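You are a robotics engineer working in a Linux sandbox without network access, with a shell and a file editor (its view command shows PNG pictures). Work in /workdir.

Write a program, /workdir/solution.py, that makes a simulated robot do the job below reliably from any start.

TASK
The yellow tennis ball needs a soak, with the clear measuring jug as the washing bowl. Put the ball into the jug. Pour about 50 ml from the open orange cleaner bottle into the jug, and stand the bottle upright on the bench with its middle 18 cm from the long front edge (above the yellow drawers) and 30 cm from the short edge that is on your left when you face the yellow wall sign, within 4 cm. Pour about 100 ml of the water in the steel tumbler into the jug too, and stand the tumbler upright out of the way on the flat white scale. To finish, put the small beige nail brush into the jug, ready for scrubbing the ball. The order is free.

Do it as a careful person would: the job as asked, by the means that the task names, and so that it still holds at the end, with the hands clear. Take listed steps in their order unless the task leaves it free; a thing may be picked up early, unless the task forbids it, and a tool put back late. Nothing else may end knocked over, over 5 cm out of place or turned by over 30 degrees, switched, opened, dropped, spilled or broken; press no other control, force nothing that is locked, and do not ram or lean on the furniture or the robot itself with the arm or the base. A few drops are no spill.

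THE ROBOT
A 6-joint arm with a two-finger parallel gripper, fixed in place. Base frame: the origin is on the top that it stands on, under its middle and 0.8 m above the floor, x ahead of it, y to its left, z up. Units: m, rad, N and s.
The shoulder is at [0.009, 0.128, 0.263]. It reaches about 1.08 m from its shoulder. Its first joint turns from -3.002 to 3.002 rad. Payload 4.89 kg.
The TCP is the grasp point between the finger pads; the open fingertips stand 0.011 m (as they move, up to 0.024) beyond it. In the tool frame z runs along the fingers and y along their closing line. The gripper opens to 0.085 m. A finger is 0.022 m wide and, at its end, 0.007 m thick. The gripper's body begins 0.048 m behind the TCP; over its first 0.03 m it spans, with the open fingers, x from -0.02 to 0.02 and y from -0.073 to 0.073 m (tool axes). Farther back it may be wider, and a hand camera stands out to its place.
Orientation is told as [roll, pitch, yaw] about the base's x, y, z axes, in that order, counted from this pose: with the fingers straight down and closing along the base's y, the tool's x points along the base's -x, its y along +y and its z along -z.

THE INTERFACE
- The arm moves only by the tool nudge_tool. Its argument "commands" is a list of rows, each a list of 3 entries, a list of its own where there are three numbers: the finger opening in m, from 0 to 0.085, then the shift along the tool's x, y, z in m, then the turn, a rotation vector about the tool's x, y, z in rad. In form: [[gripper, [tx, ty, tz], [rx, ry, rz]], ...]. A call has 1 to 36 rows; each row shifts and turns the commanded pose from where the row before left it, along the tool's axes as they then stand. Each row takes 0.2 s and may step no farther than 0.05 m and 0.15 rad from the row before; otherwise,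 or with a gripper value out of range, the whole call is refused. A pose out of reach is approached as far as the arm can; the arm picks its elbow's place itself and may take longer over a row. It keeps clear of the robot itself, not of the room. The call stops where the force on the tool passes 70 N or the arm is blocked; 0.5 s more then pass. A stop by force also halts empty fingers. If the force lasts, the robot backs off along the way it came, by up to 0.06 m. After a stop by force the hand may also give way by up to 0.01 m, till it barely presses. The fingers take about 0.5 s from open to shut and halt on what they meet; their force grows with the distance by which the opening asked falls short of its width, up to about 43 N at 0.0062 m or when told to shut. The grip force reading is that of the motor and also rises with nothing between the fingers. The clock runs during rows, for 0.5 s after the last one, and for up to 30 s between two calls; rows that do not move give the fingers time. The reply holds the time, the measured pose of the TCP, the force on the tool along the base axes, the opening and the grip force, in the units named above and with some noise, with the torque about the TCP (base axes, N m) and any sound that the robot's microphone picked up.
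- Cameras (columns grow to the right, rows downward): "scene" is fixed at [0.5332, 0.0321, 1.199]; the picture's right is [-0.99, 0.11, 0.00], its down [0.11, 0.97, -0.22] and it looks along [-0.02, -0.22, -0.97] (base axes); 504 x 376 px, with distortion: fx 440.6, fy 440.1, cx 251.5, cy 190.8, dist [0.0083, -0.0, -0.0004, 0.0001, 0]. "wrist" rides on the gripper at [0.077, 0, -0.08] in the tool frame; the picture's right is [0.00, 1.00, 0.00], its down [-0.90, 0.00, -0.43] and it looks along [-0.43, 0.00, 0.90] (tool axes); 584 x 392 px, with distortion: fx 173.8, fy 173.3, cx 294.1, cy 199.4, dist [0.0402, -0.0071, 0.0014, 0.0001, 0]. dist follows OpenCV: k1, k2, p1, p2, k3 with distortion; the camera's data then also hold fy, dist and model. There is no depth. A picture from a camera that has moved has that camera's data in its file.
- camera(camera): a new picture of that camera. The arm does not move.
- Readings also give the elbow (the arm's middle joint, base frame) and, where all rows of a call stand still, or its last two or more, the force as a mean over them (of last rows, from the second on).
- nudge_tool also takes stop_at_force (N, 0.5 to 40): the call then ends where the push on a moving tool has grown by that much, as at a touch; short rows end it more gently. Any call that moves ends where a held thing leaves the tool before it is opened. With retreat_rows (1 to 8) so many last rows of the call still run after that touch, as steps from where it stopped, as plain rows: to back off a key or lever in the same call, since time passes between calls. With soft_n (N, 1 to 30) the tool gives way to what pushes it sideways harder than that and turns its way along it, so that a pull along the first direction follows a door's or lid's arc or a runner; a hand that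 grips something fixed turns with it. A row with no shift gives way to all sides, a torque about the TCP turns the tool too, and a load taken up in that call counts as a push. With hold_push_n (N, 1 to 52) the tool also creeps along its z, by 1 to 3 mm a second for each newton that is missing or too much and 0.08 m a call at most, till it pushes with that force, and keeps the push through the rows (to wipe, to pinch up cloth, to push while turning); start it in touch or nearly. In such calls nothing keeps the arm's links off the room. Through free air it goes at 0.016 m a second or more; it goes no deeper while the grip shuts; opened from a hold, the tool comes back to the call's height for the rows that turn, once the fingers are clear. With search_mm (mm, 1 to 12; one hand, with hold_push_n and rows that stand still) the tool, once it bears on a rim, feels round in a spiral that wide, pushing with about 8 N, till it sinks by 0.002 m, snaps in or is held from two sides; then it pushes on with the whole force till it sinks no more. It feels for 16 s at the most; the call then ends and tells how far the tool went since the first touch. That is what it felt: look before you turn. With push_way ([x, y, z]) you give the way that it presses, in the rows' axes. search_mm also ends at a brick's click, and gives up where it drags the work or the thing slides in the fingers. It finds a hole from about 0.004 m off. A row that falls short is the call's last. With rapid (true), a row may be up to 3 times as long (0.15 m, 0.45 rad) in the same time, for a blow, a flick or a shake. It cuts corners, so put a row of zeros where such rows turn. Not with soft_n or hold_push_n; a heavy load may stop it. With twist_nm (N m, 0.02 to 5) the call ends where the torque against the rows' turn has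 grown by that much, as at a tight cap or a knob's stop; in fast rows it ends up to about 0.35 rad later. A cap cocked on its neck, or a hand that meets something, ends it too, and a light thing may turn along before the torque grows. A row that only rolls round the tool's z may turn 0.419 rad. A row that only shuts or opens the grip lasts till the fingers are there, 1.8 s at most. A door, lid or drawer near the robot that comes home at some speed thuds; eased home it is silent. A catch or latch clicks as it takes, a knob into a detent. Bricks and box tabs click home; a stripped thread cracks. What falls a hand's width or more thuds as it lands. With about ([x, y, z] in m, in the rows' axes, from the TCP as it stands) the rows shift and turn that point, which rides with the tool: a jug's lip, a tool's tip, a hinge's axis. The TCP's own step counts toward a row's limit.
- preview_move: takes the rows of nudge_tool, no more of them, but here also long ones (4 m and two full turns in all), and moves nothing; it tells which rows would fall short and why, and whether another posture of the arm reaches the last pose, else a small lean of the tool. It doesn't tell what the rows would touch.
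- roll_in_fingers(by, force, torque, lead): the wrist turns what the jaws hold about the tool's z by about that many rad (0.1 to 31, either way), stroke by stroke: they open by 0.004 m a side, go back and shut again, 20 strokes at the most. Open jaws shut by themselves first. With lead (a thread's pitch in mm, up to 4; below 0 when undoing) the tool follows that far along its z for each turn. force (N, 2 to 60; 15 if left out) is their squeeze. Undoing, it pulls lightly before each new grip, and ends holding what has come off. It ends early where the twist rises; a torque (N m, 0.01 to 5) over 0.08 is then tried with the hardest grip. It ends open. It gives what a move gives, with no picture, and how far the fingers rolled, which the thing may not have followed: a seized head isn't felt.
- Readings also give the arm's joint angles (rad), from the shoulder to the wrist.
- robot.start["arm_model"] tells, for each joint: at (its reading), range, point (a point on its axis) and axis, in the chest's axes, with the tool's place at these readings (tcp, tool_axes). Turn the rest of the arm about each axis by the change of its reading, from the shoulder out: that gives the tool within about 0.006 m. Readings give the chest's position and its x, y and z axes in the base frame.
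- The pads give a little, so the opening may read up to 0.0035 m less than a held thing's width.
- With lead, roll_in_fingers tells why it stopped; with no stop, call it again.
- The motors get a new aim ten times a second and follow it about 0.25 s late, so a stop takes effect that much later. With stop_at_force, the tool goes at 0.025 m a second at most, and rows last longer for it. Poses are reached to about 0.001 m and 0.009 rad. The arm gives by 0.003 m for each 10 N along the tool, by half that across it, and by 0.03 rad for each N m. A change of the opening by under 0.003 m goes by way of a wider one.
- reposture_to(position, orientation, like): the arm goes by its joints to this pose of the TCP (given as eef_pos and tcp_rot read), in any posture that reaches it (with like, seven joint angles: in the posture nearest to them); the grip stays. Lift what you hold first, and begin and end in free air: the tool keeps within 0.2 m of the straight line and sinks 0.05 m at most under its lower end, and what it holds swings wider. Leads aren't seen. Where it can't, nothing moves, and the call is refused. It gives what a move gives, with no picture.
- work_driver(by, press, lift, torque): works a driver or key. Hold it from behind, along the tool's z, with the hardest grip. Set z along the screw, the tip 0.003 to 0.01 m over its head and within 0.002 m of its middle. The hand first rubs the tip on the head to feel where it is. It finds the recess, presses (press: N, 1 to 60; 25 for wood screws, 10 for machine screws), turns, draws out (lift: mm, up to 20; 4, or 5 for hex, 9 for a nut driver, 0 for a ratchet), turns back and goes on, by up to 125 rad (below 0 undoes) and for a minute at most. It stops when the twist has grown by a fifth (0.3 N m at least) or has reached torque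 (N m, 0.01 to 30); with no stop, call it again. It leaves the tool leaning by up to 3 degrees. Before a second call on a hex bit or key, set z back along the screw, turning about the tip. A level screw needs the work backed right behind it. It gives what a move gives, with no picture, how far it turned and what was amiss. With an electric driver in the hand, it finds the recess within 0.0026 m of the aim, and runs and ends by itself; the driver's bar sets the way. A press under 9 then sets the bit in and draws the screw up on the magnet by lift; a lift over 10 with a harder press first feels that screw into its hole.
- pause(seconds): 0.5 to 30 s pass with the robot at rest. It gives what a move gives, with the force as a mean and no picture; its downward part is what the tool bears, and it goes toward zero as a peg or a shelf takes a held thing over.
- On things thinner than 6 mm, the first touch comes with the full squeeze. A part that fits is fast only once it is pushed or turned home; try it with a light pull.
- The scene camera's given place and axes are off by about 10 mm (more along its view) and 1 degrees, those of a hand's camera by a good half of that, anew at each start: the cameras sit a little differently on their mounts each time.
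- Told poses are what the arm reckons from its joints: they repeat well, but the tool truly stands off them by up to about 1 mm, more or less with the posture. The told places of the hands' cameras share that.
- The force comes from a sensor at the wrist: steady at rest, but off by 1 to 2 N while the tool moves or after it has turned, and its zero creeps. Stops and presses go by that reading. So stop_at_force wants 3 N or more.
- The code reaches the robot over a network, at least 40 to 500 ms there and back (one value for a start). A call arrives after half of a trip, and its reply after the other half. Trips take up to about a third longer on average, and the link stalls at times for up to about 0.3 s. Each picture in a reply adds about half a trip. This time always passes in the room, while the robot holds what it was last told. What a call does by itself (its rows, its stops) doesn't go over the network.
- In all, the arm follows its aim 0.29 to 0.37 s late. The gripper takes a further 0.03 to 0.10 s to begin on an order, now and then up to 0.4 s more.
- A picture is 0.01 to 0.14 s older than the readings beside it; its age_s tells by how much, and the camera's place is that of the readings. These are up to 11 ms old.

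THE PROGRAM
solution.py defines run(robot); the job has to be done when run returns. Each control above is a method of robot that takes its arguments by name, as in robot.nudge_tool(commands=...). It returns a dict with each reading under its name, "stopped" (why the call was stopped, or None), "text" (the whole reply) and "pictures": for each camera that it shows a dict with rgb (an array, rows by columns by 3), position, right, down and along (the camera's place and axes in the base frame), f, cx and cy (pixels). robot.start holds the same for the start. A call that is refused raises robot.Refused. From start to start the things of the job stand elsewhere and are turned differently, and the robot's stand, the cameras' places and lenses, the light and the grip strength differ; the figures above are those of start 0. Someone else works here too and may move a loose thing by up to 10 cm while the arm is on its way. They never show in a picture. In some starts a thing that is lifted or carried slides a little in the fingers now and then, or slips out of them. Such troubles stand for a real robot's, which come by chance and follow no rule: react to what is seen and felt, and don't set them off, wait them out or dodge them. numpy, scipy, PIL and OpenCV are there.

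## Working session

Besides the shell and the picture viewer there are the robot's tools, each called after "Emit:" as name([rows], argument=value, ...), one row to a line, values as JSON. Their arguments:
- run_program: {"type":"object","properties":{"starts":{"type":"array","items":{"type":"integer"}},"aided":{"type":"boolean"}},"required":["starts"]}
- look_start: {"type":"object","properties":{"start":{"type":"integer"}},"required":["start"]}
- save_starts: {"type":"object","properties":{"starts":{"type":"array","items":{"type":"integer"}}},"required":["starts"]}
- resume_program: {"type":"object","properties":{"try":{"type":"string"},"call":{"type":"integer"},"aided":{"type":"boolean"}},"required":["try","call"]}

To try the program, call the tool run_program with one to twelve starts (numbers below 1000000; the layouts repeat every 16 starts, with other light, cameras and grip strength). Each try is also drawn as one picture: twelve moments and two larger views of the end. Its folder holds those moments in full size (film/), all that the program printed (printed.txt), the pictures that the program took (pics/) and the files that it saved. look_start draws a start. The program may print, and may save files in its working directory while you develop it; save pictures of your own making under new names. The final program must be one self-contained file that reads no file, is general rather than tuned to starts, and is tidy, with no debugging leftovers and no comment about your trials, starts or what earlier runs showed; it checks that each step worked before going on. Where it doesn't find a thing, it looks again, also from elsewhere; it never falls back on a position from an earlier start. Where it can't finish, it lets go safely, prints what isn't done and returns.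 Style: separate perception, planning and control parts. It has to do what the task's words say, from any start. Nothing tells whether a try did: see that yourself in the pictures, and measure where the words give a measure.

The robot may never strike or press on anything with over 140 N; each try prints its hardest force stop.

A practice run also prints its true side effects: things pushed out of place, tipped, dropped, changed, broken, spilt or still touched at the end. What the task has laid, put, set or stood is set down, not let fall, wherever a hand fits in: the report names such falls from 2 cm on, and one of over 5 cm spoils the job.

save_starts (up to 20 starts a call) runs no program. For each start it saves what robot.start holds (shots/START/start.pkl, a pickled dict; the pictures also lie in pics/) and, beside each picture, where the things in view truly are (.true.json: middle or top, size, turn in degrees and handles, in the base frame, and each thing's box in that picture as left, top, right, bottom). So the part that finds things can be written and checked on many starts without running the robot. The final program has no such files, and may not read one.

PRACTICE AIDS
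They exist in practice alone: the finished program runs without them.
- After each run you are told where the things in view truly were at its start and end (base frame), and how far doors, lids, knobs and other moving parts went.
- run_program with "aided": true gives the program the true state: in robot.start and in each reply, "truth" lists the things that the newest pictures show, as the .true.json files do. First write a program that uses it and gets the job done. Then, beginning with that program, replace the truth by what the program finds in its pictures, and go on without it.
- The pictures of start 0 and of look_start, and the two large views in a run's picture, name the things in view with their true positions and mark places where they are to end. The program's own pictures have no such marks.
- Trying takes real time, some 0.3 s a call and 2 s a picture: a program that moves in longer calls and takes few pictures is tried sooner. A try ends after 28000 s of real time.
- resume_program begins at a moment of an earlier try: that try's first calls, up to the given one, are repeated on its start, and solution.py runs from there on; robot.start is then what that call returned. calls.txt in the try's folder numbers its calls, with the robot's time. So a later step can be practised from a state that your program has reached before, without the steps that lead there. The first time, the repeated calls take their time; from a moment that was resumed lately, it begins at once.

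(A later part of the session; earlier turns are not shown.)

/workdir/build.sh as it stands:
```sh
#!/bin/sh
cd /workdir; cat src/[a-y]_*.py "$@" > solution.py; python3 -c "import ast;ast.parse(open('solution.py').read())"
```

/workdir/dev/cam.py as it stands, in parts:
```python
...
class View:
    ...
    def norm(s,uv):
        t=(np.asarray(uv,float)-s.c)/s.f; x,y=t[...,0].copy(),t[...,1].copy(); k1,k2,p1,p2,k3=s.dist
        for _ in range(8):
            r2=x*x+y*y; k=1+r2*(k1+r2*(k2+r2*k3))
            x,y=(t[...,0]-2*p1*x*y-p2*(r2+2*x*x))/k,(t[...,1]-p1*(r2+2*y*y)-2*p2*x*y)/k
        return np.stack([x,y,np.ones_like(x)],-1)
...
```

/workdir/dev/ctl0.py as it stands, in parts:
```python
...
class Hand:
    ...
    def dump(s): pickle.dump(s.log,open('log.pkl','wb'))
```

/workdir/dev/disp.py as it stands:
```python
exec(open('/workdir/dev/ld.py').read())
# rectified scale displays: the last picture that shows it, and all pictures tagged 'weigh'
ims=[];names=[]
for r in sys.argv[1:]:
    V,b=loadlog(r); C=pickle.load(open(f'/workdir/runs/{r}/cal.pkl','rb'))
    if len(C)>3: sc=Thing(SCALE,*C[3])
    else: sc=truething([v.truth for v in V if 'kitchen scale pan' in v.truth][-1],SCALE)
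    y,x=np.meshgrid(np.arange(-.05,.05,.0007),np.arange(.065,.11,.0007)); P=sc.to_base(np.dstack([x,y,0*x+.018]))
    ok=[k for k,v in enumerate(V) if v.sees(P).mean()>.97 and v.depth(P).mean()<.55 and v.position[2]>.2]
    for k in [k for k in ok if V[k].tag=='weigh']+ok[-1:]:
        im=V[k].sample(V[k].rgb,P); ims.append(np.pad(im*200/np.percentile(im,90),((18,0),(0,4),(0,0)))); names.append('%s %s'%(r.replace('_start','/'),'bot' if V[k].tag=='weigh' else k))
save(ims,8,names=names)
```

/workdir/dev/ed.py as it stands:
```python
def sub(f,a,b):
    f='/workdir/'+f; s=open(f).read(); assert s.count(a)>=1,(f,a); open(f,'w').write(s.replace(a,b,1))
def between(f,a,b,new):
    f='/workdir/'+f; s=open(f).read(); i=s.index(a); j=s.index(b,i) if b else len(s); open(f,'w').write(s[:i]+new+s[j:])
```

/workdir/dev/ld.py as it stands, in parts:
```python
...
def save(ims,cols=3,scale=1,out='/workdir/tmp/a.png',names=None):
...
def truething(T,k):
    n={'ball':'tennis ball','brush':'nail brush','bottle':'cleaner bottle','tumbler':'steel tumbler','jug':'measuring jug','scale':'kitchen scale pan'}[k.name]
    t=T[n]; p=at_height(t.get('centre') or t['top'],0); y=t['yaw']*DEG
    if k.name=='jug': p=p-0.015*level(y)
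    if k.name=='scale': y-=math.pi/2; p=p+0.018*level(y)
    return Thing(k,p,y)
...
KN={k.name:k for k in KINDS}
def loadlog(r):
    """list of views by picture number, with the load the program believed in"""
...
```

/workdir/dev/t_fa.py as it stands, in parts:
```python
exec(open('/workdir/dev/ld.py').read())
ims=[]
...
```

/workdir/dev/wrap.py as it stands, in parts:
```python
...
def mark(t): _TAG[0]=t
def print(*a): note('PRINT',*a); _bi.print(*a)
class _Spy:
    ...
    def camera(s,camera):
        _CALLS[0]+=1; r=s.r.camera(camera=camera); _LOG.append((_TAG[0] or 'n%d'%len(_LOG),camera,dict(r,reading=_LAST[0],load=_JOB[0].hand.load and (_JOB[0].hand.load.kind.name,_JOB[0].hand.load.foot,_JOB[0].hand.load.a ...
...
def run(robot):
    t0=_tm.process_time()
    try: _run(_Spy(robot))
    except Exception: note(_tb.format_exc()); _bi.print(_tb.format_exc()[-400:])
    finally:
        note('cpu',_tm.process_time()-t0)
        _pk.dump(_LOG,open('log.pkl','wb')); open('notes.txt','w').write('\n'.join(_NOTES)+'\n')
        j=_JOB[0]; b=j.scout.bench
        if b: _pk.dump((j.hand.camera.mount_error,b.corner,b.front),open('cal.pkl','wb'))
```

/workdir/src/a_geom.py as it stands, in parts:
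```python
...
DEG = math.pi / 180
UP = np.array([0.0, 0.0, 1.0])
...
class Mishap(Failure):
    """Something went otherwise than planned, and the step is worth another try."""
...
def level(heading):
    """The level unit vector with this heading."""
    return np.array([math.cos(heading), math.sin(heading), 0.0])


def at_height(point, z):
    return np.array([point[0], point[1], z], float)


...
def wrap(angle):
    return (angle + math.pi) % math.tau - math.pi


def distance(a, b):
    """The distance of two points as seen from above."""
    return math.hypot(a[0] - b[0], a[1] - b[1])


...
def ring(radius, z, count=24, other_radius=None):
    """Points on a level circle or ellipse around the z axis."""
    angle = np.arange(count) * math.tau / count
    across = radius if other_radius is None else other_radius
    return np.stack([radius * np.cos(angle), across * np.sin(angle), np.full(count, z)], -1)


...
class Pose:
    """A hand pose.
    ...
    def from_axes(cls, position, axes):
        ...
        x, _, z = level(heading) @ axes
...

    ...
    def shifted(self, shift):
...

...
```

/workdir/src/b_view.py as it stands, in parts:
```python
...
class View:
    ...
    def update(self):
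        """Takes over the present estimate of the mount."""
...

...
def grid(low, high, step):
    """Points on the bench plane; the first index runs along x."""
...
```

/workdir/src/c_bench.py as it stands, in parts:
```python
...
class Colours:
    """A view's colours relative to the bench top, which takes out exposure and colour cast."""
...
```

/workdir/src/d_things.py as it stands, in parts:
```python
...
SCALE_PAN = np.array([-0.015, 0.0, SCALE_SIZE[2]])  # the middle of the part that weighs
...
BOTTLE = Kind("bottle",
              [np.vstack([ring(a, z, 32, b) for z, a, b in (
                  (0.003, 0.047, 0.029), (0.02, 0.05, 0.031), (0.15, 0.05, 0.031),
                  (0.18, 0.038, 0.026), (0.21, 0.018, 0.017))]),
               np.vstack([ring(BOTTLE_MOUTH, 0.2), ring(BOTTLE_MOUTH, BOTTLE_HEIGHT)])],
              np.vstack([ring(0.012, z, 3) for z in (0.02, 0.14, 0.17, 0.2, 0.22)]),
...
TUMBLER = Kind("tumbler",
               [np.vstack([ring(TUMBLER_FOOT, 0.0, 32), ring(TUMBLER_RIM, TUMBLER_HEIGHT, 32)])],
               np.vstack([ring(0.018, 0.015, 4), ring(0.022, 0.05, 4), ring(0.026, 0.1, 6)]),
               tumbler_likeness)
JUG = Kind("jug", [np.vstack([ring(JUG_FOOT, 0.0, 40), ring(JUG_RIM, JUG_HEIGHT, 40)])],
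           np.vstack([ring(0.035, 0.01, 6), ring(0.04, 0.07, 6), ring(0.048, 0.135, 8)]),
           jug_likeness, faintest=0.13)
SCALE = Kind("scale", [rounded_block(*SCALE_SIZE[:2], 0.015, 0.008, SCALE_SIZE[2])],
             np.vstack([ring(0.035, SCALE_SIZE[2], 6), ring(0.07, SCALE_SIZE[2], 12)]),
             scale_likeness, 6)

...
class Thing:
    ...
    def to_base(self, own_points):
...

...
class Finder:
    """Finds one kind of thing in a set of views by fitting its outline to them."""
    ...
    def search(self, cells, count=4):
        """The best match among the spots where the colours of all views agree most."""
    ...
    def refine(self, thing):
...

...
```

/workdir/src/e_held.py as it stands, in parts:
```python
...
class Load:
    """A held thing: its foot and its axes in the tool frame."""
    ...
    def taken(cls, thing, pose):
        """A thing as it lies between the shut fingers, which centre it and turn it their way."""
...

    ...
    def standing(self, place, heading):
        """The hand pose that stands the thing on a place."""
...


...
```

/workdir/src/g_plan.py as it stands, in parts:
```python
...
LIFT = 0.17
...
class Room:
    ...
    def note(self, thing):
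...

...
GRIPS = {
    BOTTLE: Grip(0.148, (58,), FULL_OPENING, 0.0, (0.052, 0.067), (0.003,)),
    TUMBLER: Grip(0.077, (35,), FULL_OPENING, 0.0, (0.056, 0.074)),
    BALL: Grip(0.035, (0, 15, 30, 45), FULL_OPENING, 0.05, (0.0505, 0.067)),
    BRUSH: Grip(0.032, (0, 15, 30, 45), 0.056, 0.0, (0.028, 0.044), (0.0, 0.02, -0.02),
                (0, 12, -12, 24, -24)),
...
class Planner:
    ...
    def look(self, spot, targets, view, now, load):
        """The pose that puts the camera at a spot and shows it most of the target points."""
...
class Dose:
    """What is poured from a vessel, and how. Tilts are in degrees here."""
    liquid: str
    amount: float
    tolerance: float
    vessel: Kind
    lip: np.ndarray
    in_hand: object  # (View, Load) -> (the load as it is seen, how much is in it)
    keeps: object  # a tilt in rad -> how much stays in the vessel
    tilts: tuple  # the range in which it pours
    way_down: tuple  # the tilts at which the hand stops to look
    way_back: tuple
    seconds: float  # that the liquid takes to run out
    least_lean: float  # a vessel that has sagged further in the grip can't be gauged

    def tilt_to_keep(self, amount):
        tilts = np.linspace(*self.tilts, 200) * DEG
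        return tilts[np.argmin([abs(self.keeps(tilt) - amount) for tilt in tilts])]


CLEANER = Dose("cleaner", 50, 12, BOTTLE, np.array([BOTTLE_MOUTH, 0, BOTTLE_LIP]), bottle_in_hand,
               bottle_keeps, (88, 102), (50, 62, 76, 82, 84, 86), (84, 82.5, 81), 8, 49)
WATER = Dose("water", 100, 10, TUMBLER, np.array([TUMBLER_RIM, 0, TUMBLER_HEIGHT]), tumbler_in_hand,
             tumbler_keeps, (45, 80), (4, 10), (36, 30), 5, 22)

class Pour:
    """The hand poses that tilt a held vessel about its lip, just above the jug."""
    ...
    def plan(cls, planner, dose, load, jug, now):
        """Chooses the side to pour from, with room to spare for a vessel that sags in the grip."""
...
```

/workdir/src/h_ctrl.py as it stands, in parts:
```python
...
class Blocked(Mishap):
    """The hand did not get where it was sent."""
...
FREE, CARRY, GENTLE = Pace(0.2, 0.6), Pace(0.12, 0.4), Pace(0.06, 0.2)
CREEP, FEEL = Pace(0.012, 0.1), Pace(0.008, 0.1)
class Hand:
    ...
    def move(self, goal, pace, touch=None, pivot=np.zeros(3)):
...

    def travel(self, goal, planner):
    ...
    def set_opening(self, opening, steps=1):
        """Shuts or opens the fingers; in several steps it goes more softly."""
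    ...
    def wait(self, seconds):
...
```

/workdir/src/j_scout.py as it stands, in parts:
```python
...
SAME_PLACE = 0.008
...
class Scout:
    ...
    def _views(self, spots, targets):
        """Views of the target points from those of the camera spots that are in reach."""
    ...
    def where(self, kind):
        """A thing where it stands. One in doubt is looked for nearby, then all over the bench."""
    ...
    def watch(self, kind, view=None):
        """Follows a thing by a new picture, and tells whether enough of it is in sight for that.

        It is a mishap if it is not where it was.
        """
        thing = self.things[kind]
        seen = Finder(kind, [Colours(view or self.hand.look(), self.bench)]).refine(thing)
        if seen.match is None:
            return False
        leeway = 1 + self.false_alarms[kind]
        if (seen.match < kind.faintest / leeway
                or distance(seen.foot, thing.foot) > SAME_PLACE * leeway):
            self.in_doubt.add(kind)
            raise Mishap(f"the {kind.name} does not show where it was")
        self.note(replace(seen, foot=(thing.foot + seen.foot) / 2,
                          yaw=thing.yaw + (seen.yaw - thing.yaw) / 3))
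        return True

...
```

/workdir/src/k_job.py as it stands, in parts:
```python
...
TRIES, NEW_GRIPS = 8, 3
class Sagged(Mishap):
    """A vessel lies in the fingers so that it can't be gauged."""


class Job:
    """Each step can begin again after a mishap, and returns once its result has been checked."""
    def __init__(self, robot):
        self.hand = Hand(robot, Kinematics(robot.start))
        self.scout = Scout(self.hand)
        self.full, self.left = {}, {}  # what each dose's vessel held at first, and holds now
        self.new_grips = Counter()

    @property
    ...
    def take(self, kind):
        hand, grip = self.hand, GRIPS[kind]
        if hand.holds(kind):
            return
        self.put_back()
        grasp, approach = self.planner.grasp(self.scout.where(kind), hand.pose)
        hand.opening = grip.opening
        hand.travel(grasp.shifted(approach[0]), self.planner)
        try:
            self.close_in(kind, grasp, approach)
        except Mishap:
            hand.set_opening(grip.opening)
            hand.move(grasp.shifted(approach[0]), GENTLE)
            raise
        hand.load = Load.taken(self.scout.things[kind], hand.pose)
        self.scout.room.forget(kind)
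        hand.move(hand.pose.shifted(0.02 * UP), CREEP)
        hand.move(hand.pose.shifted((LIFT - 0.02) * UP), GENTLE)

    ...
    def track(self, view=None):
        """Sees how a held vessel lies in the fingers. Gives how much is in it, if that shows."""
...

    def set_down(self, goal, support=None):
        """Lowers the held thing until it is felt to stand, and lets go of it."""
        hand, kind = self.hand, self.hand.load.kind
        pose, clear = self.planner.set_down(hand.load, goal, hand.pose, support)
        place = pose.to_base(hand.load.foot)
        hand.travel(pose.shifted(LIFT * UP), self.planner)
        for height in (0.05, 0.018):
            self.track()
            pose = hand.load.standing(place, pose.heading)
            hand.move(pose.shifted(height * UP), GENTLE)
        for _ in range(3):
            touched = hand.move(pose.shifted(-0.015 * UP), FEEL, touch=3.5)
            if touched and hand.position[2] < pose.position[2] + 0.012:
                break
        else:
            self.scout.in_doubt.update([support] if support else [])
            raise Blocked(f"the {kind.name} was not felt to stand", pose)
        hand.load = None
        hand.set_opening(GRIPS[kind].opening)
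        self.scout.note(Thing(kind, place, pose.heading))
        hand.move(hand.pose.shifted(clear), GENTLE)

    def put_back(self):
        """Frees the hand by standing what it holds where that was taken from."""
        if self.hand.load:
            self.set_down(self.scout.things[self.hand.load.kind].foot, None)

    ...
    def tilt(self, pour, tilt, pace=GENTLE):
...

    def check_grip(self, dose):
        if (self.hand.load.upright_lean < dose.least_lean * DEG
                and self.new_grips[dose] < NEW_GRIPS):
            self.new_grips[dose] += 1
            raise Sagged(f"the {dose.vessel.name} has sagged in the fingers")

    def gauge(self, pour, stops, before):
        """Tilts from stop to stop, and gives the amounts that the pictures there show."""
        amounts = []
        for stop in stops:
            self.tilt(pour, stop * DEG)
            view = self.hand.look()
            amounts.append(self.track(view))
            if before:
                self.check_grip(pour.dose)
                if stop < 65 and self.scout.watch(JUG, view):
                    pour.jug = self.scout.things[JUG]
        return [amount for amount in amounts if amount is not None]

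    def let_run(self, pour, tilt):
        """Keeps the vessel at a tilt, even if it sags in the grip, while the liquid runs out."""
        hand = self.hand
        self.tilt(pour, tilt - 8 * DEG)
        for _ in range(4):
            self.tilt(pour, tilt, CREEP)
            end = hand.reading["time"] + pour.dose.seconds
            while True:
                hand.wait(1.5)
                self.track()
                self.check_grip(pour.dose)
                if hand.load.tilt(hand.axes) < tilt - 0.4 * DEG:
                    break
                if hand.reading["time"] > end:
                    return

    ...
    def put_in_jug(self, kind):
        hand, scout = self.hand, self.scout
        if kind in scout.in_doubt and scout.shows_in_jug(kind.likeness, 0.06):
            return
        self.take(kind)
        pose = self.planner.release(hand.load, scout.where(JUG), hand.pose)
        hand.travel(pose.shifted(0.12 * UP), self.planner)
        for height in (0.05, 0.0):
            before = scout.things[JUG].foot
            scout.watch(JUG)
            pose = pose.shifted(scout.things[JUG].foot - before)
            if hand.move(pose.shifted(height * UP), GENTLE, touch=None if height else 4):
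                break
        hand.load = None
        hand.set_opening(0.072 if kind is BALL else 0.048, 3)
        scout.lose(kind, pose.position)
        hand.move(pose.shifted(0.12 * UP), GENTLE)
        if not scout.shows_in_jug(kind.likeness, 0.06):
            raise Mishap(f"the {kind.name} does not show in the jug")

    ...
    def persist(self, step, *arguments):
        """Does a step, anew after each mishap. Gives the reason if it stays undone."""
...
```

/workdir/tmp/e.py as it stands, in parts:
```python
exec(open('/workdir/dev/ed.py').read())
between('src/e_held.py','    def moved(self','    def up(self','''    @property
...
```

View /workdir/tmp/a.png

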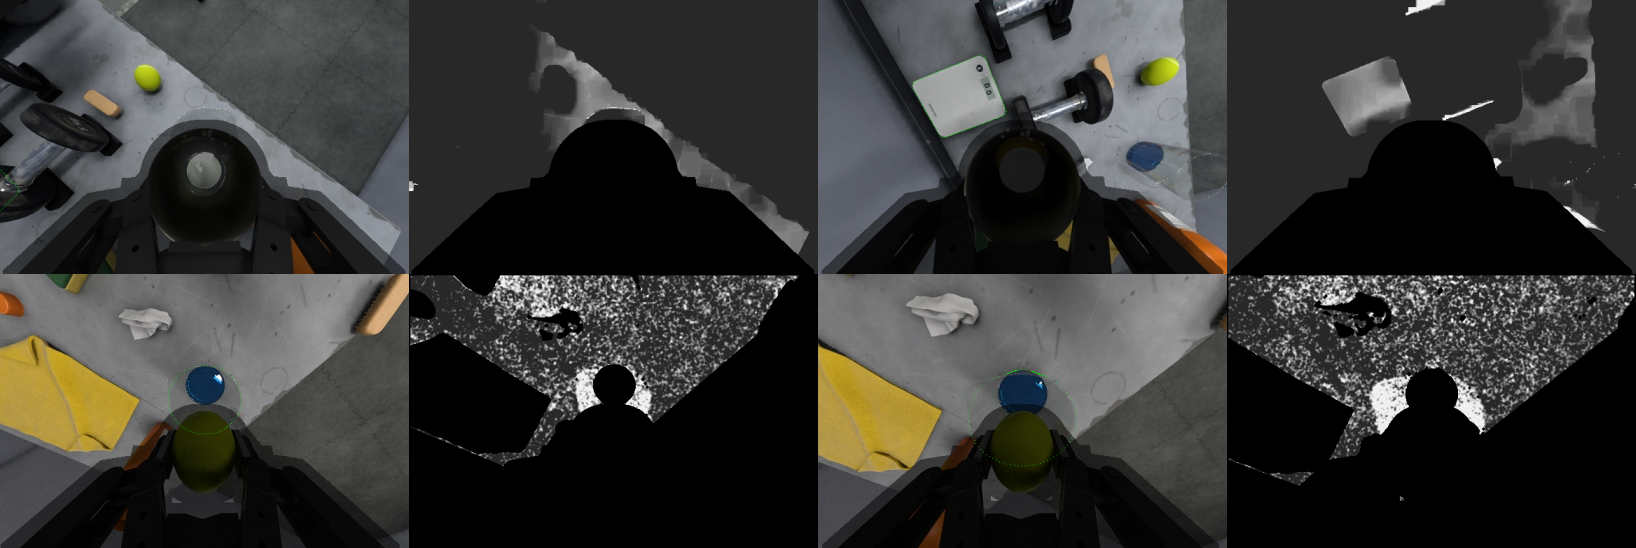

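```bash
cd /workdir && cat > tmp/e1.py <<'E'
exec(open('/workdir/dev/ed.py').read())
sub('src/d_things.py',"scale_likeness, 6)","scale_likeness, 6, faintest=0.13)")
between('src/j_scout.py',"        thing = self.things[kind]\n        seen = Finder","        self.note(replace(seen",
'''        thing = self.things[kind]
        finder = Finder(kind, [Colours(view or self.hand.look(), self.bench)])
        seen = finder.refine(thing)
        if seen.match is None:
            return False
        rival = finder.search(thing.foot + grid((-0.12, -0.12), (0.12, 0.12), 0.01), 1)
        leeway = 1 + self.false_alarms[kind]
        if (seen.match < max(kind.faintest, 0.6 * (rival.match or 0)) / leeway
                or distance(seen.foot, thing.foot) > SAME_PLACE * leeway):
            self.in_doubt.add(kind)
            raise Mishap(f"the {kind.name} does not show where it was")
''')
between('src/k_job.py',"        hand.travel(pose.shifted(LIFT * UP), self.planner)\n        for height in (0.05, 0.018)","        hand.load = None\n        hand.set_opening(GRIPS[kind].opening)",
'''        hand.travel(pose.shifted(LIFT * UP), self.planner)
        for height in (0.09, 0.05, 0.04):
            self.track()
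            pose = hand.load.standing(place, pose.heading)
            hand.move(pose.shifted(height * UP), GENTLE)
        if not self.feel_down(pose):
            self.scout.in_doubt.update([support] if support else [])
            raise Blocked(f"the {kind.name} was not felt to stand", pose)
''')
sub('src/k_job.py',"    def put_back(self):",'''    def feel_down(self, pose):
        """Whether the load comes to bear at a pose, or twice at the same height a little above."""
        last = math.inf
        for _ in range(4):
            if not self.hand.move(pose.shifted(-0.015 * UP), FEEL, touch=3.5):
                return False
            above = self.hand.position[2] - pose.position[2]
            if above < 0.01 or (above < 0.04 and abs(above - last) < 0.003):
                return True
            last = above
        return False

    def put_back(self):''')
sub('src/k_job.py',"hand.load = Load.taken(self.scout","hand.load = self.first_grip = Load.taken(self.scout")
sub('src/k_job.py',"        self.new_grips = Counter()\n","        self.first_grip = None  # how the load lay in the fingers when it was taken\n        self.new_grips = Counter()\n")
sub('src/k_job.py','"""A vessel lies in the fingers so that it can\'t be gauged."""','"""The load lies badly in the fingers, and has to be taken anew."""')
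between('src/k_job.py',"    def check_grip(self, dose):","    def gauge(","")
sub('src/k_job.py',"    def set_down(self, goal, support=None):",'''    def check_grip(self):
        """It is a mishap, some times over, if the load has slid or turned far in the fingers."""
        load, first = self.hand.load, self.first_grip
        if ((np.linalg.norm(load.grasp_point - first.grasp_point) > 0.012
             or abs(load.upright_lean - first.upright_lean) > 12 * DEG)
                and self.new_grips[load.kind] < NEW_GRIPS):
            self.new_grips[load.kind] += 1
            raise Sagged(f"the {load.kind.name} has slid in the fingers")

    def set_down(self, goal, support=None):''')
sub('src/k_job.py',"self.check_grip(pour.dose)\n                if stop","self.check_grip()\n                if stop")
sub('src/k_job.py',"                self.check_grip(pour.dose)\n","")
sub('src/k_job.py',"        self.tilt(pour, tilt - 8 * DEG)\n","        self.tilt(pour, tilt - 8 * DEG)\n        self.track()\n")
sub('src/k_job.py',"""        self.track()
        pour = Pour.plan(self.planner, dose, hand.load, self.scout.where(JUG), hand.pose)
        hand.travel(pour.pose(hand.load, 0), self.planner)
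""","""        self.track()
        self.check_grip()
        pour = Pour.plan(self.planner, dose, hand.load, self.scout.where(JUG), hand.pose)
        hand.travel(pour.pose(hand.load, 0).shifted(0.04 * UP), self.planner)
        self.track()
        self.check_grip()
        hand.move(pour.pose(hand.load, 0), GENTLE)
""")
between('src/k_job.py',"        for height in (0.05, 0.0):\n            before","        hand.load = None\n        hand.set_opening(0.072",
'''        for height in (0.06, 0.0):
            before = scout.things[JUG].foot
            scout.watch(JUG)
            pose = pose.shifted(scout.things[JUG].foot - before)
            hand.move(pose.shifted(height * UP), GENTLE, touch=None if height else 4)
        if hand.position[2] > pose.position[2] + 0.015:
            hand.move(pose.shifted(0.12 * UP), GENTLE)
            scout.in_doubt.add(JUG)
            raise Sagged(f"the {kind.name} did not go into the jug's mouth")
''')
sub('src/g_plan.py',"    least_lean: float  # a vessel that has sagged further in the grip can't be gauged\n","")
sub('src/g_plan.py',"(84, 82.5, 81), 8, 49)","(84, 82.5, 81), 8)")
sub('src/g_plan.py',"(36, 30), 5, 22)","(36, 30), 5)")
E
python3 tmp/e1.py; grep -h "touch" runs/022_start*/notes.txt | awk '{print $NF,$(NF-3)}' | tr '\n' ';' | cut -c1-900; grep -h -A3 "watch jug" runs/022_start{13,8,3,10,6}/notes.txt | grep touch
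cat > dev/t_watch.py <<'E'
exec(open('/workdir/dev/ld.py').read())
import re
for r in sys.argv[1:]:
    V,b=loadlog(r); out=[]
    for l in open(f'/workdir/runs/{r}/notes.txt'):
        m=re.search(r'#(\d+) watch (\w+)',l)
        if not m or 'None' in l: continue
        k=int(m[1]); kind=KN[m[2]]; v=V[k]
        try: th=truething(v.truth,kind)
        except KeyError: continue
        if kind is TUMBLER and v.truth['steel tumbler']['centre'][2]>.06: th=replace(th,foot=at_height(th.foot,.018))
        f=Finder(kind,[Colours(v,b)]); s=f.refine(th); t0=time.time(); rv=f.search(th.foot+grid((-.12,-.12),(.12,.12),.01),1)
        if s.match and (rv.match or 0)>1.25*s.match: out.append('#%d %s %.2f/%.2f d%.0f'%(k,kind.name,s.match,rv.match,1000*distance(rv.foot,s.foot)))
    print(r,out,'%.2f'%(time.time()-t0))
E
python3 dev/t_watch.py 022_start{13,8,12,3,10,15,6}
```

```text
] [-0.2;0.4] 95.5];-2.3] ];-2.6] [;] [-0.2;-2.8] 157.8];-2.8] [;-2.2] 95.5];-2.6] [;-2.3] [;-2.7] 95.2];-2.4] 94.5];-1.6] 94.4];] [-0.4;-2.8] [;-2.3] [;-2.6] [;-2.1] 148.4];0.4] 96.1];-2.4] 147.7];0.4] 95.6];-2.9] [;0.6] [;
022_start13 [] 0.02
022_start8 [] 0.01
022_start12 [] 0.02
022_start3 [] 0.02
022_start10 ['#56 jug 0.20/0.29 d101'] 0.01
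022_start15 [] 0.02
022_start6 ['#59 jug 0.14/0.31 d68'] 0.02
```

```bash
cd /workdir && cat > tmp/e1.py <<'E'
exec(open('/workdir/dev/ed.py').read())
sub('src/k_job.py',"            hand.move(pose.shifted(height * UP), GENTLE, touch=None if height else 4)\n","            if hand.move(pose.shifted(height * UP), GENTLE, touch=4):\n                break\n")
sub('dev/wrap.py',"_pk.dump((j.hand.camera.mount_error,b.corner,b.front),","_pk.dump((j.hand.camera.mount_error,b.corner,b.front)+tuple((t.foot,t.yaw) for t in [j.scout.things.get(SCALE)] if t),")
E
python3 tmp/e1.py
cat > dev/weigh.py <<'E'


def _weigh(job):
    """dev only: the bottle on the scale, and a picture of the display"""
    sc, hand = job.scout, job.hand
    job.take(BOTTLE)
    home = sc.things[BOTTLE].foot
    job.set_down(sc.where(SCALE).to_base(SCALE_PAN), SCALE)
    d = sc.things[SCALE].to_base(np.array([0.09, 0, 0.018]))
    for v in sc._views([d + 0.36 * UP, d + 0.42 * UP, d + 0.48 * UP] + list(d + ring(.08, .45, 4)), d + ring(0.04, 0, 8)):
        mark('weigh'); hand.look(); break
    return home
E
cat > dev/x5.py <<'E'


def _run5(self):
    self.persist(self.scout.survey)
    hand = self.hand
    def series(lean, h, c, pour_to=None):
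        GRIPS[BOTTLE] = replace(GRIPS[BOTTLE], leans=(lean,), height=h)
        self.take(BOTTLE); self.track()
        pour = Pour.plan(self.planner, CLEANER, hand.load, self.scout.where(JUG), hand.pose)
        hand.travel(pour.pose(hand.load, 0), self.planner)
        self.tilt(pour, 60 * DEG); self.track()
        for t in ((77, 80, 82, 84, 86, 88) if c == 0 else (80, 83, 85, 87, 89)):
            self.tilt(pour, t * DEG); mark('g%d' % c); self.track()
        if pour_to:
            self.let_run(pour, pour_to * DEG)
            self.tilt(pour, 87 * DEG); hand.wait(3)
            for t in (87, 85, 83, 81):
                self.tilt(pour, t * DEG); mark('g1'); self.track()
        self.tilt(pour, 0); self.put_back()
    for a in ((46, .148, 0), (54, .148, 0), (62, .148, 0), (58, .156, 0), (50, .148, 0, 95), (58, .148, 1), (46, .152, 1), (54, .148, 1)):
        note('series', *a, self.persist(series, *a))
    GRIPS[BOTTLE] = replace(GRIPS[BOTTLE], leans=(58,), height=.148)
    note(self.persist(_weigh, self))
Job.run = _run5
E
./build.sh dev/weigh.py dev/x5.py dev/wrap.py
```

```text
(no output)
```

Emit:
run_program(starts=[1,12,4,9], aided=true)

```text
start 1: the program ran to its end; ended at 972 s after 426 calls; force stops 0; side effects: none; picture: runs/024_start1/film.png
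truly, at the start (base frame, m): tennis ball middle [0.411, 0.503, 0.033], turned 145.0 degrees; measuring jug middle [0.569, 0.519, 0.073], turned 135.0 degrees; cleaner bottle middle [0.467, 0.375, 0.124], turned 102.0 degrees; cleaning bench top top [0.58, 0.24, 0.0], turned 135.0 degrees; steel tumbler middle [0.226, 0.237, 0.053], turned -175.0 degrees; kitchen scale pan top [0.649, -0.083, 0.018], turned -135.0 degrees; nail brush middle [0.313, 0.445, 0.017], turned 79.0 degrees; short two and a half kilo dumbbell middle [0.382, 0.014, 0.059], turned -135.0 degrees; short five kilo dumbbell middle [0.552, 0.184, 0.073], turned -135.0 degrees; kitchen scale tare button middle [0.537, -0.049, 0.019], slid to -0.0 (shut 0.0, open 0.002); kitchen scale middle [0.636, -0.071, 0.009], turned -135.0 degrees; spray bottle trigger middle [0.851, 0.167, 0.225], turned to -0.0 degrees (shut 0.0, open 20.0)
truly, at the end (base frame, m): tennis ball middle [0.411, 0.503, 0.033], turned 145.0 degrees; measuring jug middle [0.569, 0.519, 0.073], turned 135.0 degrees; cleaner bottle middle [0.647, -0.082, 0.142], turned 90.0 degrees; cleaning bench top top [0.58, 0.24, 0.0], turned 135.0 degrees; steel tumbler middle [0.226, 0.237, 0.053], turned -175.0 degrees; nail brush middle [0.313, 0.445, 0.017], turned 79.0 degrees; short five kilo dumbbell middle [0.552, 0.184, 0.073], turned -135.0 degrees; spray bottle trigger middle [0.851, 0.167, 0.225], turned to -0.0 degrees (shut 0.0, open 20.0); kitchen scale tare button middle [0.537, -0.049, 0.019], slid to -0.0 (shut 0.0, open 0.002); short two and a half kilo dumbbell middle [0.382, 0.014, 0.059], turned -135.0 degrees; kitchen scale middle [0.636, -0.071, 0.009], turned -135.0 degrees; surface spray bottle middle [0.877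, 0.141, 0.135], turned -45.0 degrees; sponge middle [0.799, 0.262, 0.016]; drawn wet wipe middle [0.685, 0.365, 0.013], its own corners [[0.702, 0.372, 0.0], [0.658, 0.379, 0.001], [0.731, 0.341, 0.002], [0.733, 0.394, 0.0]], 19% lying open
truly, parts that move: kitchen scale tare button slides from 0 (shut) to 2 (open) mm: -0 at the start, -0 to -0 on the way, -0 at the end; spray bottle trigger turns from 0 (shut) to 20 (open) degrees: -0 at the start, -0 to -0 on the way, -0 at the end; bench wipes pack lid turns from 0 (shut) to 150 (open) degrees: -0 at the start, -0 to -0 on the way, -0 at the end; dial turns from 0 (shut) to 355 (open) degrees: 0 at the start, 0 to 0 on the way, 0 at the end

start 12: the program ran to its end; ended at 1425 s after 696 calls; force stops 0; side effects: none; picture: runs/024_start12/film.png
truly, at the start (base frame, m): tennis ball middle [0.581, 0.077, 0.033], turned 50.0 degrees; measuring jug middle [0.77, -0.035, 0.073], turned 90.0 degrees; cleaner bottle middle [0.6, -0.08, 0.124], turned 90.0 degrees; cleaning bench top top [0.58, -0.24, 0.0], turned 90.0 degrees; steel tumbler middle [0.406, -0.015, 0.053], turned -149.0 degrees; kitchen scale pan top [0.4, -0.518, 0.018], turned -180.0 degrees; nail brush middle [0.513, -0.047, 0.017], turned -77.0 degrees; spray bottle trigger middle [0.72, -0.483, 0.225], turned to -0.0 degrees (shut 0.0, open 20.0); short five kilo dumbbell middle [0.52, -0.26, 0.073], turned -180.0 degrees; kitchen scale tare button middle [0.345, -0.414, 0.019], slid to -0.0 (shut 0.0, open 0.002); short two and a half kilo dumbbell middle [0.28, -0.26, 0.059], turned -180.0 degrees; kitchen scale middle [0.4, -0.5, 0.009], turned -180.0 degrees; surface spray bottle middle [0.72, -0.52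, 0.135], turned -90.0 degrees
truly, at the end (base frame, m): tennis ball middle [0.581, 0.077, 0.033], turned 50.0 degrees; measuring jug middle [0.77, -0.035, 0.073], turned 90.0 degrees; cleaner bottle middle [0.399, -0.517, 0.142], turned 45.0 degrees; cleaning bench top top [0.58, -0.24, 0.0], turned 90.0 degrees; steel tumbler middle [0.406, -0.015, 0.053], turned -149.0 degrees; nail brush middle [0.511, -0.044, 0.017], turned -78.0 degrees; short five kilo dumbbell middle [0.52, -0.26, 0.073], turned 180.0 degrees; kitchen scale tare button middle [0.345, -0.414, 0.019], slid to -0.0 (shut 0.0, open 0.002); short two and a half kilo dumbbell middle [0.28, -0.26, 0.059], turned -180.0 degrees; spray bottle trigger middle [0.72, -0.483, 0.225], turned to -0.0 degrees (shut 0.0, open 20.0); kitchen scale middle [0.4, -0.5, 0.009], turned -180.0 degrees; surface spray bottle middle [0.72, -0.52, 0.135], turned -90.0 degrees; sponge middle [0.75, -0.38, 0.016]; drawn wet wipe middle [0.743, -0.226, 0.013], its own corners [[0.76, -0.233, 0.0], [0.733, -0.197, 0.001], [0.758, -0.276, 0.002], [0.797, -0.239, 0.0]], 19% lying open
truly, parts that move: spray bottle trigger turns from 0 (shut) to 20 (open) degrees: -0 at the start, -0 to -0 on the way, -0 at the end; kitchen scale tare button slides from 0 (shut) to 2 (open) mm: -0 at the start, -0 to -0 on the way, -0 at the end; bench wipes pack lid turns from 0 (shut) to 150 (open) degrees: -0 at the start, -0 to -0 on the way, -0 at the end; dial turns from 0 (shut) to 355 (open) degrees: 0 at the start, 0 to 0 on the way, 0 at the end
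Trying again, since the bottle does not show where it was.
Trying again, since the bottle slipped out of the fingers.
Trying again, since the bottle slipped out of the fingers.
Trying again, since the bottle was not felt to stand.
Trying again, since the bottle was not felt to stand.
Trying again, since the bottle was not felt to stand.
Trying again, since the bottle does not show where it was.
Trying again, since the bottle slipped out of the fingers.

start 4: the program ran to its end; ended at 860 s after 438 calls; force stops 0; side effects: none; picture: runs/024_start4/film.png
truly, at the start (base frame, m): tennis ball middle [0.591, 0.075, 0.033], turned 47.0 degrees; measuring jug middle [0.77, -0.035, 0.073], turned 90.0 degrees; cleaner bottle middle [0.593, -0.068, 0.124], turned 17.0 degrees; cleaning bench top top [0.58, -0.24, 0.0], turned 90.0 degrees; steel tumbler middle [0.476, -0.078, 0.053], turned 102.0 degrees; kitchen scale pan top [0.4, -0.518, 0.018], turned -180.0 degrees; nail brush middle [0.269, 0.066, 0.017], turned -52.0 degrees; short five kilo dumbbell middle [0.52, -0.26, 0.073], turned -180.0 degrees; short two and a half kilo dumbbell middle [0.28, -0.26, 0.059], turned -180.0 degrees
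truly, at the end (base frame, m): tennis ball middle [0.591, 0.075, 0.033], turned 47.0 degrees; measuring jug middle [0.77, -0.035, 0.073], turned 90.0 degrees; cleaner bottle middle [0.4, -0.519, 0.142], turned 73.0 degrees; cleaning bench top top [0.58, -0.24, 0.0], turned 90.0 degrees; steel tumbler middle [0.476, -0.078, 0.053], turned 102.0 degrees; nail brush middle [0.269, 0.066, 0.017], turned -52.0 degrees; short five kilo dumbbell middle [0.52, -0.26, 0.073], turned -180.0 degrees; short two and a half kilo dumbbell middle [0.28, -0.26, 0.059], turned -180.0 degrees; kitchen scale tare button middle [0.345, -0.414, 0.019], slid to -0.0 (shut 0.0, open 0.002); spray bottle trigger middle [0.72, -0.483, 0.225], turned to -0.0 degrees (shut 0.0, open 20.0); kitchen scale middle [0.4, -0.5, 0.009], turned -180.0 degrees; surface spray bottle middle [0.72, -0.52, 0.135], turned -90.0 degrees; sponge middle [0.75, -0.38, 0.016]; drawn wet wipe middle [0.743, -0.226, 0.013], its own corners [[0.76, -0.233, 0.0], [0.734, -0.197, 0.001], [0.758, -0.276, 0.002], [0.797, -0.239, 0.0]], 19% lying open
truly, parts that move: kitchen scale tare button slides from 0 (shut) to 2 (open) mm: -0 at the start, -0 to -0 on the way, -0 at the end; dial turns from 0 (shut) to 355 (open) degrees: 0 at the start, 0 to 0 on the way, 0 at the end; spray bottle trigger turns from 0 (shut) to 20 (open) degrees: -0 at the start, -0 to -0 on the way, -0 at the end
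Trying again, since the bottle does not show where it was.

start 9: the program ran to its end; ended at 1052 s after 489 calls; force stops 0; side effects: none; picture: runs/024_start9/film.png
truly, at the start (base frame, m): tennis ball middle [0.528, 0.101, 0.033], turned 157.0 degrees; measuring jug middle [0.77, -0.035, 0.073], turned 90.0 degrees; cleaner bottle middle [0.6, -0.08, 0.124], turned 90.0 degrees; cleaning bench top top [0.58, -0.24, 0.0], turned 90.0 degrees; steel tumbler middle [0.279, 0.051, 0.053], turned 126.0 degrees; kitchen scale pan top [0.4, -0.518, 0.018], turned -180.0 degrees; nail brush middle [0.506, -0.028, 0.017], turned -143.0 degrees; short two and a half kilo dumbbell middle [0.28, -0.26, 0.059], turned -180.0 degrees; short five kilo dumbbell middle [0.52, -0.26, 0.073], turned -180.0 degrees; kitchen scale tare button middle [0.345, -0.414, 0.019], slid to -0.0 (shut 0.0, open 0.002); spray bottle trigger middle [0.72, -0.483, 0.225], turned to -0.0 degrees (shut 0.0, open 20.0)
truly, at the end (base frame, m): tennis ball middle [0.528, 0.101, 0.033], turned 157.0 degrees; measuring jug middle [0.769, -0.043, 0.073], turned 91.0 degrees; cleaner bottle middle [0.4, -0.518, 0.142], turned 38.0 degrees; cleaning bench top top [0.58, -0.24, 0.0], turned 90.0 degrees; steel tumbler middle [0.279, 0.051, 0.053], turned 126.0 degrees; nail brush middle [0.506, -0.028, 0.017], turned -143.0 degrees; short five kilo dumbbell middle [0.52, -0.26, 0.073], turned -180.0 degrees; spray bottle trigger middle [0.72, -0.483, 0.225], turned to -0.0 degrees (shut 0.0, open 20.0); kitchen scale tare button middle [0.345, -0.414, 0.019], slid to -0.0 (shut 0.0, open 0.002); short two and a half kilo dumbbell middle [0.28, -0.26, 0.059],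 turned -180.0 degrees; kitchen scale middle [0.4, -0.5, 0.009], turned -180.0 degrees; surface spray bottle middle [0.72, -0.52, 0.135], turned -90.0 degrees; sponge middle [0.75, -0.38, 0.016]; drawn wet wipe middle [0.743, -0.226, 0.013], its own corners [[0.76, -0.233, 0.0], [0.734, -0.197, 0.001], [0.758, -0.276, 0.002], [0.797, -0.239, 0.0]], 19% lying open
truly, parts that move: kitchen scale tare button slides from 0 (shut) to 2 (open) mm: -0 at the start, -0 to -0 on the way, -0 at the end; spray bottle trigger turns from 0 (shut) to 20 (open) degrees: -0 at the start, -0 to -0 on the way, -0 at the end; dial turns from 0 (shut) to 355 (open) degrees: 0 at the start, 0 to 0 on the way, 0 at the end; bench wipes pack lid turns from 0 (shut) to 150 (open) degrees: -0 at the start, -0 to -0 on the way, -0 at the end
Trying again, since the bottle does not show where it was.
Trying again, since the bottle was not felt to stand.
Trying again, since the bottle does not show where it was.
```

```bash
cd /workdir; grep -v "watch\|track" runs/024_start12/notes.txt | cut -c1-150 | sed -n 7,90p; python3 dev/disp.py 024_start{1,12,4,9}
```

```text
 45.0 c23 #11 grasp bottle [270.  46.   0.] [  0.   3. 148.]
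 70.2 c33 #15 width 0.0612 42.9
116.0 c55 #23 set_down [280.   45.5   0. ] [0. 0. 0.] z 153
138.7 c66 #26 touch stopped in row 11: the force on the tool changed by as much as was ask [597.3 -79.4 163.3] [ 0.2  0.6 -2.8]
145.4 c68 #26 series 46 0.148 0 None
145.4 c68 #26 grasp bottle [280.  54.   0.] [ -0.5   3.  148. ]
161.4 c78 #30 width 0.0615 42.8
212.6 c100 #38 set_down [290.  54.   0.] [0. 0. 0.] z 146
237.1 c111 #41 touch stopped in row 11: the force on the tool changed by as much as was ask [596.1 -82.6 147.9] [ 0.1 -0.5 -3.1]
243.8 c113 #41 series 54 0.148 0 None
243.8 c113 #41 grasp bottle [110.  62.   0.] [  1.   -2.8 148. ]
265.4 c123 #45 PRINT Trying again, since the bottle does not show where it was.
279.6 c134 #51 found bottle [598.  -87.9] 112 0.343 5
279.6 c134 #51 grasp bottle [111.7  62.    0. ] [  1.1  -2.8 148. ]
296.5 c144 #55 width 0.0612 42.3
343.4 c166 #63 set_down [240.   62.2   0. ] [0. 0. 0.] z 147
373.9 c178 #66 touch stopped in row 11: the force on the tool changed by as much as was ask [601.4 -88.4 148.7] [-0.7  0.  -3.5]
380.6 c180 #66 series 62 0.148 0 None
380.6 c180 #66 grasp bottle [240.  58.   0.] [  1.5   2.6 156. ]
396.1 c190 #70 width 0.0615 42.6
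403.3 c192 #70 PRINT Trying again, since the bottle slipped out of the fingers.
404.9 c193 #70 heard: thud
421.7 c205 #76 found bottle [593.6 -96.1] 60.7 0.33 5
421.7 c205 #76 grasp bottle [240.7  58.    0. ] [  1.5   2.6 156. ]
439.2 c215 #80 width 0.0615 42.8
446.5 c217 #80 PRINT Trying again, since the bottle slipped out of the fingers.
448.1 c218 #80 heard: thud
466.5 c231 #86 found bottle [586.1 -94.2] 78.5 0.312 5
466.5 c231 #86 grasp bottle [258.5  58.    0. ] [  0.6   2.9 156. ]
483.8 c241 #90 width 0.0615 42.7
529.7 c263 #98 set_down [230.  55.   0.] [0. 0. 0.] z 155
552.4 c274 #101 touch stopped in row 12: the force on the tool changed by as much as was ask [588.1 -90.7 157.3] [-0.4  1.1 -3.1]
559.1 c276 #101 series 58 0.156 0 None
559.1 c276 #101 grasp bottle [230.  50.   0.] [  1.9   2.3 148. ]
574.6 c286 #105 width 0.0612 42.7
628.9 c315 #117 ran 240 aim 95.00 got 95.74
655.5 c326 #121 set_down [230.  49.   0.] [0. 0. 0.] z 169
682.8 c337 #124 PRINT Trying again, since the bottle was not felt to stand.
738.7 c368 #137 ran 250 aim 95.00 got 94.60
764.8 c379 #141 set_down [210.   61.7   0. ] [0. 0. 0.] z 193
792.3 c390 #144 PRINT Trying again, since the bottle was not felt to stand.
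857.9 c426 #158 ran 250 aim 95.00 got 94.43
883.6 c437 #162 set_down [230.   36.2   0. ] [0. 0. 0.] z 187
910.8 c448 #165 PRINT Trying again, since the bottle was not felt to stand.
964.3 c477 #177 ran 240 aim 95.00 got 96.32
990.4 c488 #181 set_down [250.   42.5   0. ] [0. 0. 0.] z 176
1015.9 c499 #184 touch stopped in row 19: the force on the tool changed by as much as was ask [601.8 -99.8 166.7] [-0.6 -0.8  0.2]
1022.5 c501 #184 series 50 0.148 0 95 None
1022.5 c501 #184 grasp bottle [70. 58.  0.] [ -1.   -2.8 148. ]
1031.4 c504 #185 PRINT Trying again, since the bottle does not show where it was.
1046.5 c515 #191 found bottle [ 599.3 -104.1] 63.1 0.344 5
1046.5 c515 #191 grasp bottle [63.1 58.   0. ] [ -1.4  -2.7 148. ]
1063.3 c525 #195 width 0.0612 42.4
1108.0 c545 #202 set_down [150.   55.3   0. ] [0. 0. 0.] z 152
1134.6 c556 #205 touch stopped in row 11: the force on the tool changed by as much as was ask [ 598.  -105.8  153.9] [-0.4  0.   0.1]
1141.3 c558 #205 series 58 0.148 1 None
1141.3 c558 #205 grasp bottle [150.  46.   0.] [  2.6  -1.5 152. ]
1157.2 c568 #209 width 0.0615 42.7
1201.0 c588 #216 set_down [140.   45.3   0. ] [0. 0. 0.] z 151
1223.8 c599 #219 touch stopped in row 11: the force on the tool changed by as much as was ask [ 600.7 -106.1  157. ] [-0.1  0.   0.3]
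1230.5 c601 #219 series 46 0.152 1 None
1230.5 c601 #219 grasp bottle [140.  54.   0.] [  2.3  -1.9 148. ]
1246.0 c611 #223 width 0.0612 43.4
1253.3 c613 #223 PRINT Trying again, since the bottle slipped out of the fingers.
1254.9 c614 #223 heard: thud
1271.3 c626 #229 found bottle [ 596.3 -101.6] 143 0.347 5
1271.3 c626 #229 grasp bottle [142.7  54.    0. ] [  2.4  -1.8 148. ]
1288.1 c636 #233 width 0.0612 42.5
1336.1 c656 #240 set_down [140.   54.1   0. ] [0. 0. 0.] z 147
1360.6 c667 #243 touch stopped in row 11: the force on the tool changed by as much as was ask [ 600.2 -103.5  148.9] [-0.4  0.9  0. ]
1367.2 c669 #243 series 54 0.148 1 None
1367.2 c669 #243 grasp bottle [140.  58.   0.] [  2.3  -1.9 148. ]
1382.7 c679 #247 width 0.0612 42.7
1389.9 c681 #247 set_down [220.  58.   0.] [ 0.  0. -0.] z 166
1414.2 c690 #250 touch stopped in row 11: the force on the tool changed by as much as was ask [ 400.1 -516.   172.4] [-0.2 -0.3  0.5]
1424.0 c696 #253 None
1424.0 c696 #253 cpu 107
```

View /workdir/tmp/a.png

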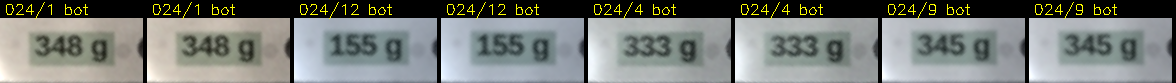

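```bash
cd /workdir && cat > dev/t_trk.py <<'E'
exec(open('/workdir/dev/ld.py').read())
def trueb(v,name='cleaner bottle',mid=.124):
    t=v.truth.get(name)
    if not t: return None
    P=Pose.from_axes(v.hand_position,v.hand_axes); c=np.array(t['centre']); tl=t['tilt']*DEG
    return P,c,tl
if __name__=='__main__':
  r=sys.argv[1]; V,b=loadlog(r)
  for k in range(int(sys.argv[2]),int(sys.argv[3])):
    v=V[k]
    if not(v.load and v.load.kind is BOTTLE): continue
    x=trueb(v); L=V[k+1].load or v.load
    if not x: print(k,'-'); continue
    P,c,tl=x; ax=UP*math.cos(tl)+level(P.heading)*math.sin(tl); ex=level(P.heading)*math.cos(tl)-UP*math.sin(tl)
    d=P.position-c
    print(k,'lean %.0f true: up-lean %.0f grasp %.0f %.0f'%(P.lean/DEG,(P.lean+tl)/DEG,d@ex*1e3,d@ax*1e3+124),'| est %.1f'%(L.upright_lean/DEG),(L.grasp_point*1e3).round())
E
python3 dev/t_trk.py 024_start12 15 27;python3 dev/t_trk.py 024_start12 105 146; sed -n '/^396.1/,/^421/p' runs/024_start12/notes.txt | cut -c1-200; sed -n '190,194p' runs/024_start12/calls.txt | cut -c1-200
```

```text
16 lean 46 true: up-lean 46 grasp -6 154 | est 46.1 [ -4.   1. 152.]
17 lean -14 true: up-lean 46 grasp -5 156 | est 45.5 [ -5.   0. 154.]
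18 lean -32 true: up-lean 46 grasp -6 156 | est 45.7 [ -5.   1. 154.]
19 lean -34 true: up-lean 46 grasp -5 156 | est 45.5 [ -5.   0. 154.]
20 lean -36 true: up-lean 46 grasp -5 155 | est 45.3 [ -6.   0. 153.]
21 lean -39 true: up-lean 46 grasp -6 156 | est 45.4 [ -6.   0. 153.]
22 lean -41 true: up-lean 45 grasp -5 156 | est 45.5 [ -6.   0. 153.]
23 lean -43 true: up-lean 45 grasp -5 156 | est 45.5 [ -6.   0. 153.]
24 lean 46 true: up-lean 50 grasp -9 161 | est 41.5 [ -3.   1. 161.]
25 lean 42 true: up-lean 42 grasp -3 163 | est 42.9 [ -1.   1. 162.]
26 lean 43 true: up-lean 44 grasp -5 162 | est 42.9 [ -1.   1. 162.]
106 lean 50 true: up-lean 50 grasp -6 149 | est 48.3 [ -6.   1. 148.]
107 lean -11 true: up-lean 50 grasp -6 149 | est 48.5 [ -7.   1. 147.]
108 lean -29 true: up-lean 50 grasp -6 148 | est 49.7 [ -6.   2. 146.]
109 lean -31 true: up-lean 50 grasp -6 148 | est 51.6 [ -4.   0. 146.]
110 lean -30 true: up-lean 50 grasp -6 149 | est 51.5 [ -4.   0. 146.]
111 lean -32 true: up-lean 50 grasp -6 149 | est 51.8 [ -4.   1. 146.]
112 lean -34 true: up-lean 50 grasp -6 149 | est 51.9 [ -4.   1. 146.]
113 lean -36 true: up-lean 50 grasp -6 148 | est 51.9 [ -4.   1. 146.]
114 lean -35 true: up-lean 50 grasp -6 149 | est 51.9 [ -3.   1. 146.]
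115 lean -43 true: up-lean 50 grasp -6 149 | est 52.7 [ -3.   1. 146.]
116 lean -43 true: up-lean 50 grasp -6 149 | est 52.7 [ -2.   1. 146.]
117 lean -43 true: up-lean 50 grasp -6 149 | est 52.8 [ -2.   1. 146.]
118 lean -34 true: up-lean 50 grasp -7 149 | est 54.1 [  0.   1. 163.]
119 lean -31 true: up-lean 50 grasp -6 148 | est 51.9 [ -3.  -2. 169.]
120 lean -31 true: up-lean 50 grasp -6 149 | est 49.5 [ -5.  -2. 169.]
121 lean -31 true: up-lean 50 grasp -6 149 | est 49.0 [ -6.  -2. 169.]
122 lean 50 true: up-lean 50 grasp -6 149 | est 47.9 [ -6.  -3. 171.]
123 lean 48 true: up-lean 50 grasp -6 149 | est 48.8 [-10.  -0. 179.]
124 lean 49 true: up-lean 50 grasp -6 149 | est 51.0 [ -8.  -0. 179.]
125 lean 51 true: up-lean 52 grasp -6 159 | est 49.3 [ -9.   0. 187.]
126 lean -10 true: up-lean 50 grasp -4 160 | est 49.3 [ -9.   0. 187.]
127 lean -28 true: up-lean 49 grasp -5 160 | est 49.0 [-12.   1. 186.]
128 lean -31 true: up-lean 50 grasp -5 160 | est 48.5 [-13.   1. 188.]
129 lean -33 true: up-lean 50 grasp -5 160 | est 51.4 [-11.   1. 188.]
130 lean -33 true: up-lean 49 grasp -5 159 | est 51.4 [-11.   1. 187.]
131 lean -34 true: up-lean 50 grasp -5 159 | est 53.9 [ -9.   0. 186.]
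132 lean -34 true: up-lean 50 grasp -5 160 | est 55.6 [ -8.   0. 186.]
133 lean -32 true: up-lean 49 grasp -5 160 | est 58.4 [ -8.   0. 187.]
134 lean -37 true: up-lean 49 grasp -5 160 | est 58.4 [ -6.   0. 185.]
135 lean -37 true: up-lean 49 grasp -5 160 | est 58.6 [ -6.   0. 185.]
136 lean -37 true: up-lean 49 grasp -5 160 | est 58.6 [ -6.   1. 185.]
137 lean -37 true: up-lean 49 grasp -5 160 | est 58.0 [ -7.   1. 185.]
138 lean -29 true: up-lean 49 grasp -4 160 | est 62.5 [ -8.   2. 189.]
139 lean -22 true: up-lean 49 grasp -4 160 | est 62.5 [ -8.   2. 189.]
140 lean -21 true: up-lean 49 grasp -4 160 | est 62.5 [ -8.   2. 189.]
141 lean -19 true: up-lean 49 grasp -4 160 | est 61.7 [-10.   1. 193.]
142 lean 62 true: up-lean 74 grasp -19 159 | est 62.7 [ -7.   2. 194.]
143 lean 63 true: up-lean 76 grasp -20 157 | est 59.5 [ -7.   2. 193.]
144 lean 60 true: up-lean 70 grasp -17 159 | est 62.7 [ -7.   1. 194.]
145 lean 63 true: up-lean 76 grasp -20 158 | est 54.1 [ -8.   1. 191.]
396.1 c190 #70 width 0.0615 42.6
403.3 c192 #70 PRINT Trying again, since the bottle slipped out of the fingers.
404.9 c193 #70 heard: thud
421.7 c205 #76 found bottle [593.6 -96.1] 60.7 0.33 5
190 396.1 s nudge_tool
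191 399.3 s nudge_tool
192 403.3 s nudge_tool
193 404.9 s nudge_tool
194 407.6 s pause
```

```bash
cd /workdir && cat > tmp/v.py <<'E'
exec(open('/workdir/dev/ld.py').read())
ims=[];names=[]
for r,ks in (('024_start12',(16,24,110,117,118,119,34,59,94)),):
    V,b=loadlog(r)
    for k in ks: ims.append(V[k].rgb[40:392,110:480]); names.append('%d lean %.0f'%(k,V[k].load.upright_lean/DEG))
save(ims,3,scale=1.25,names=names)
E
python3 tmp/v.py
```

```text
(no output)
```

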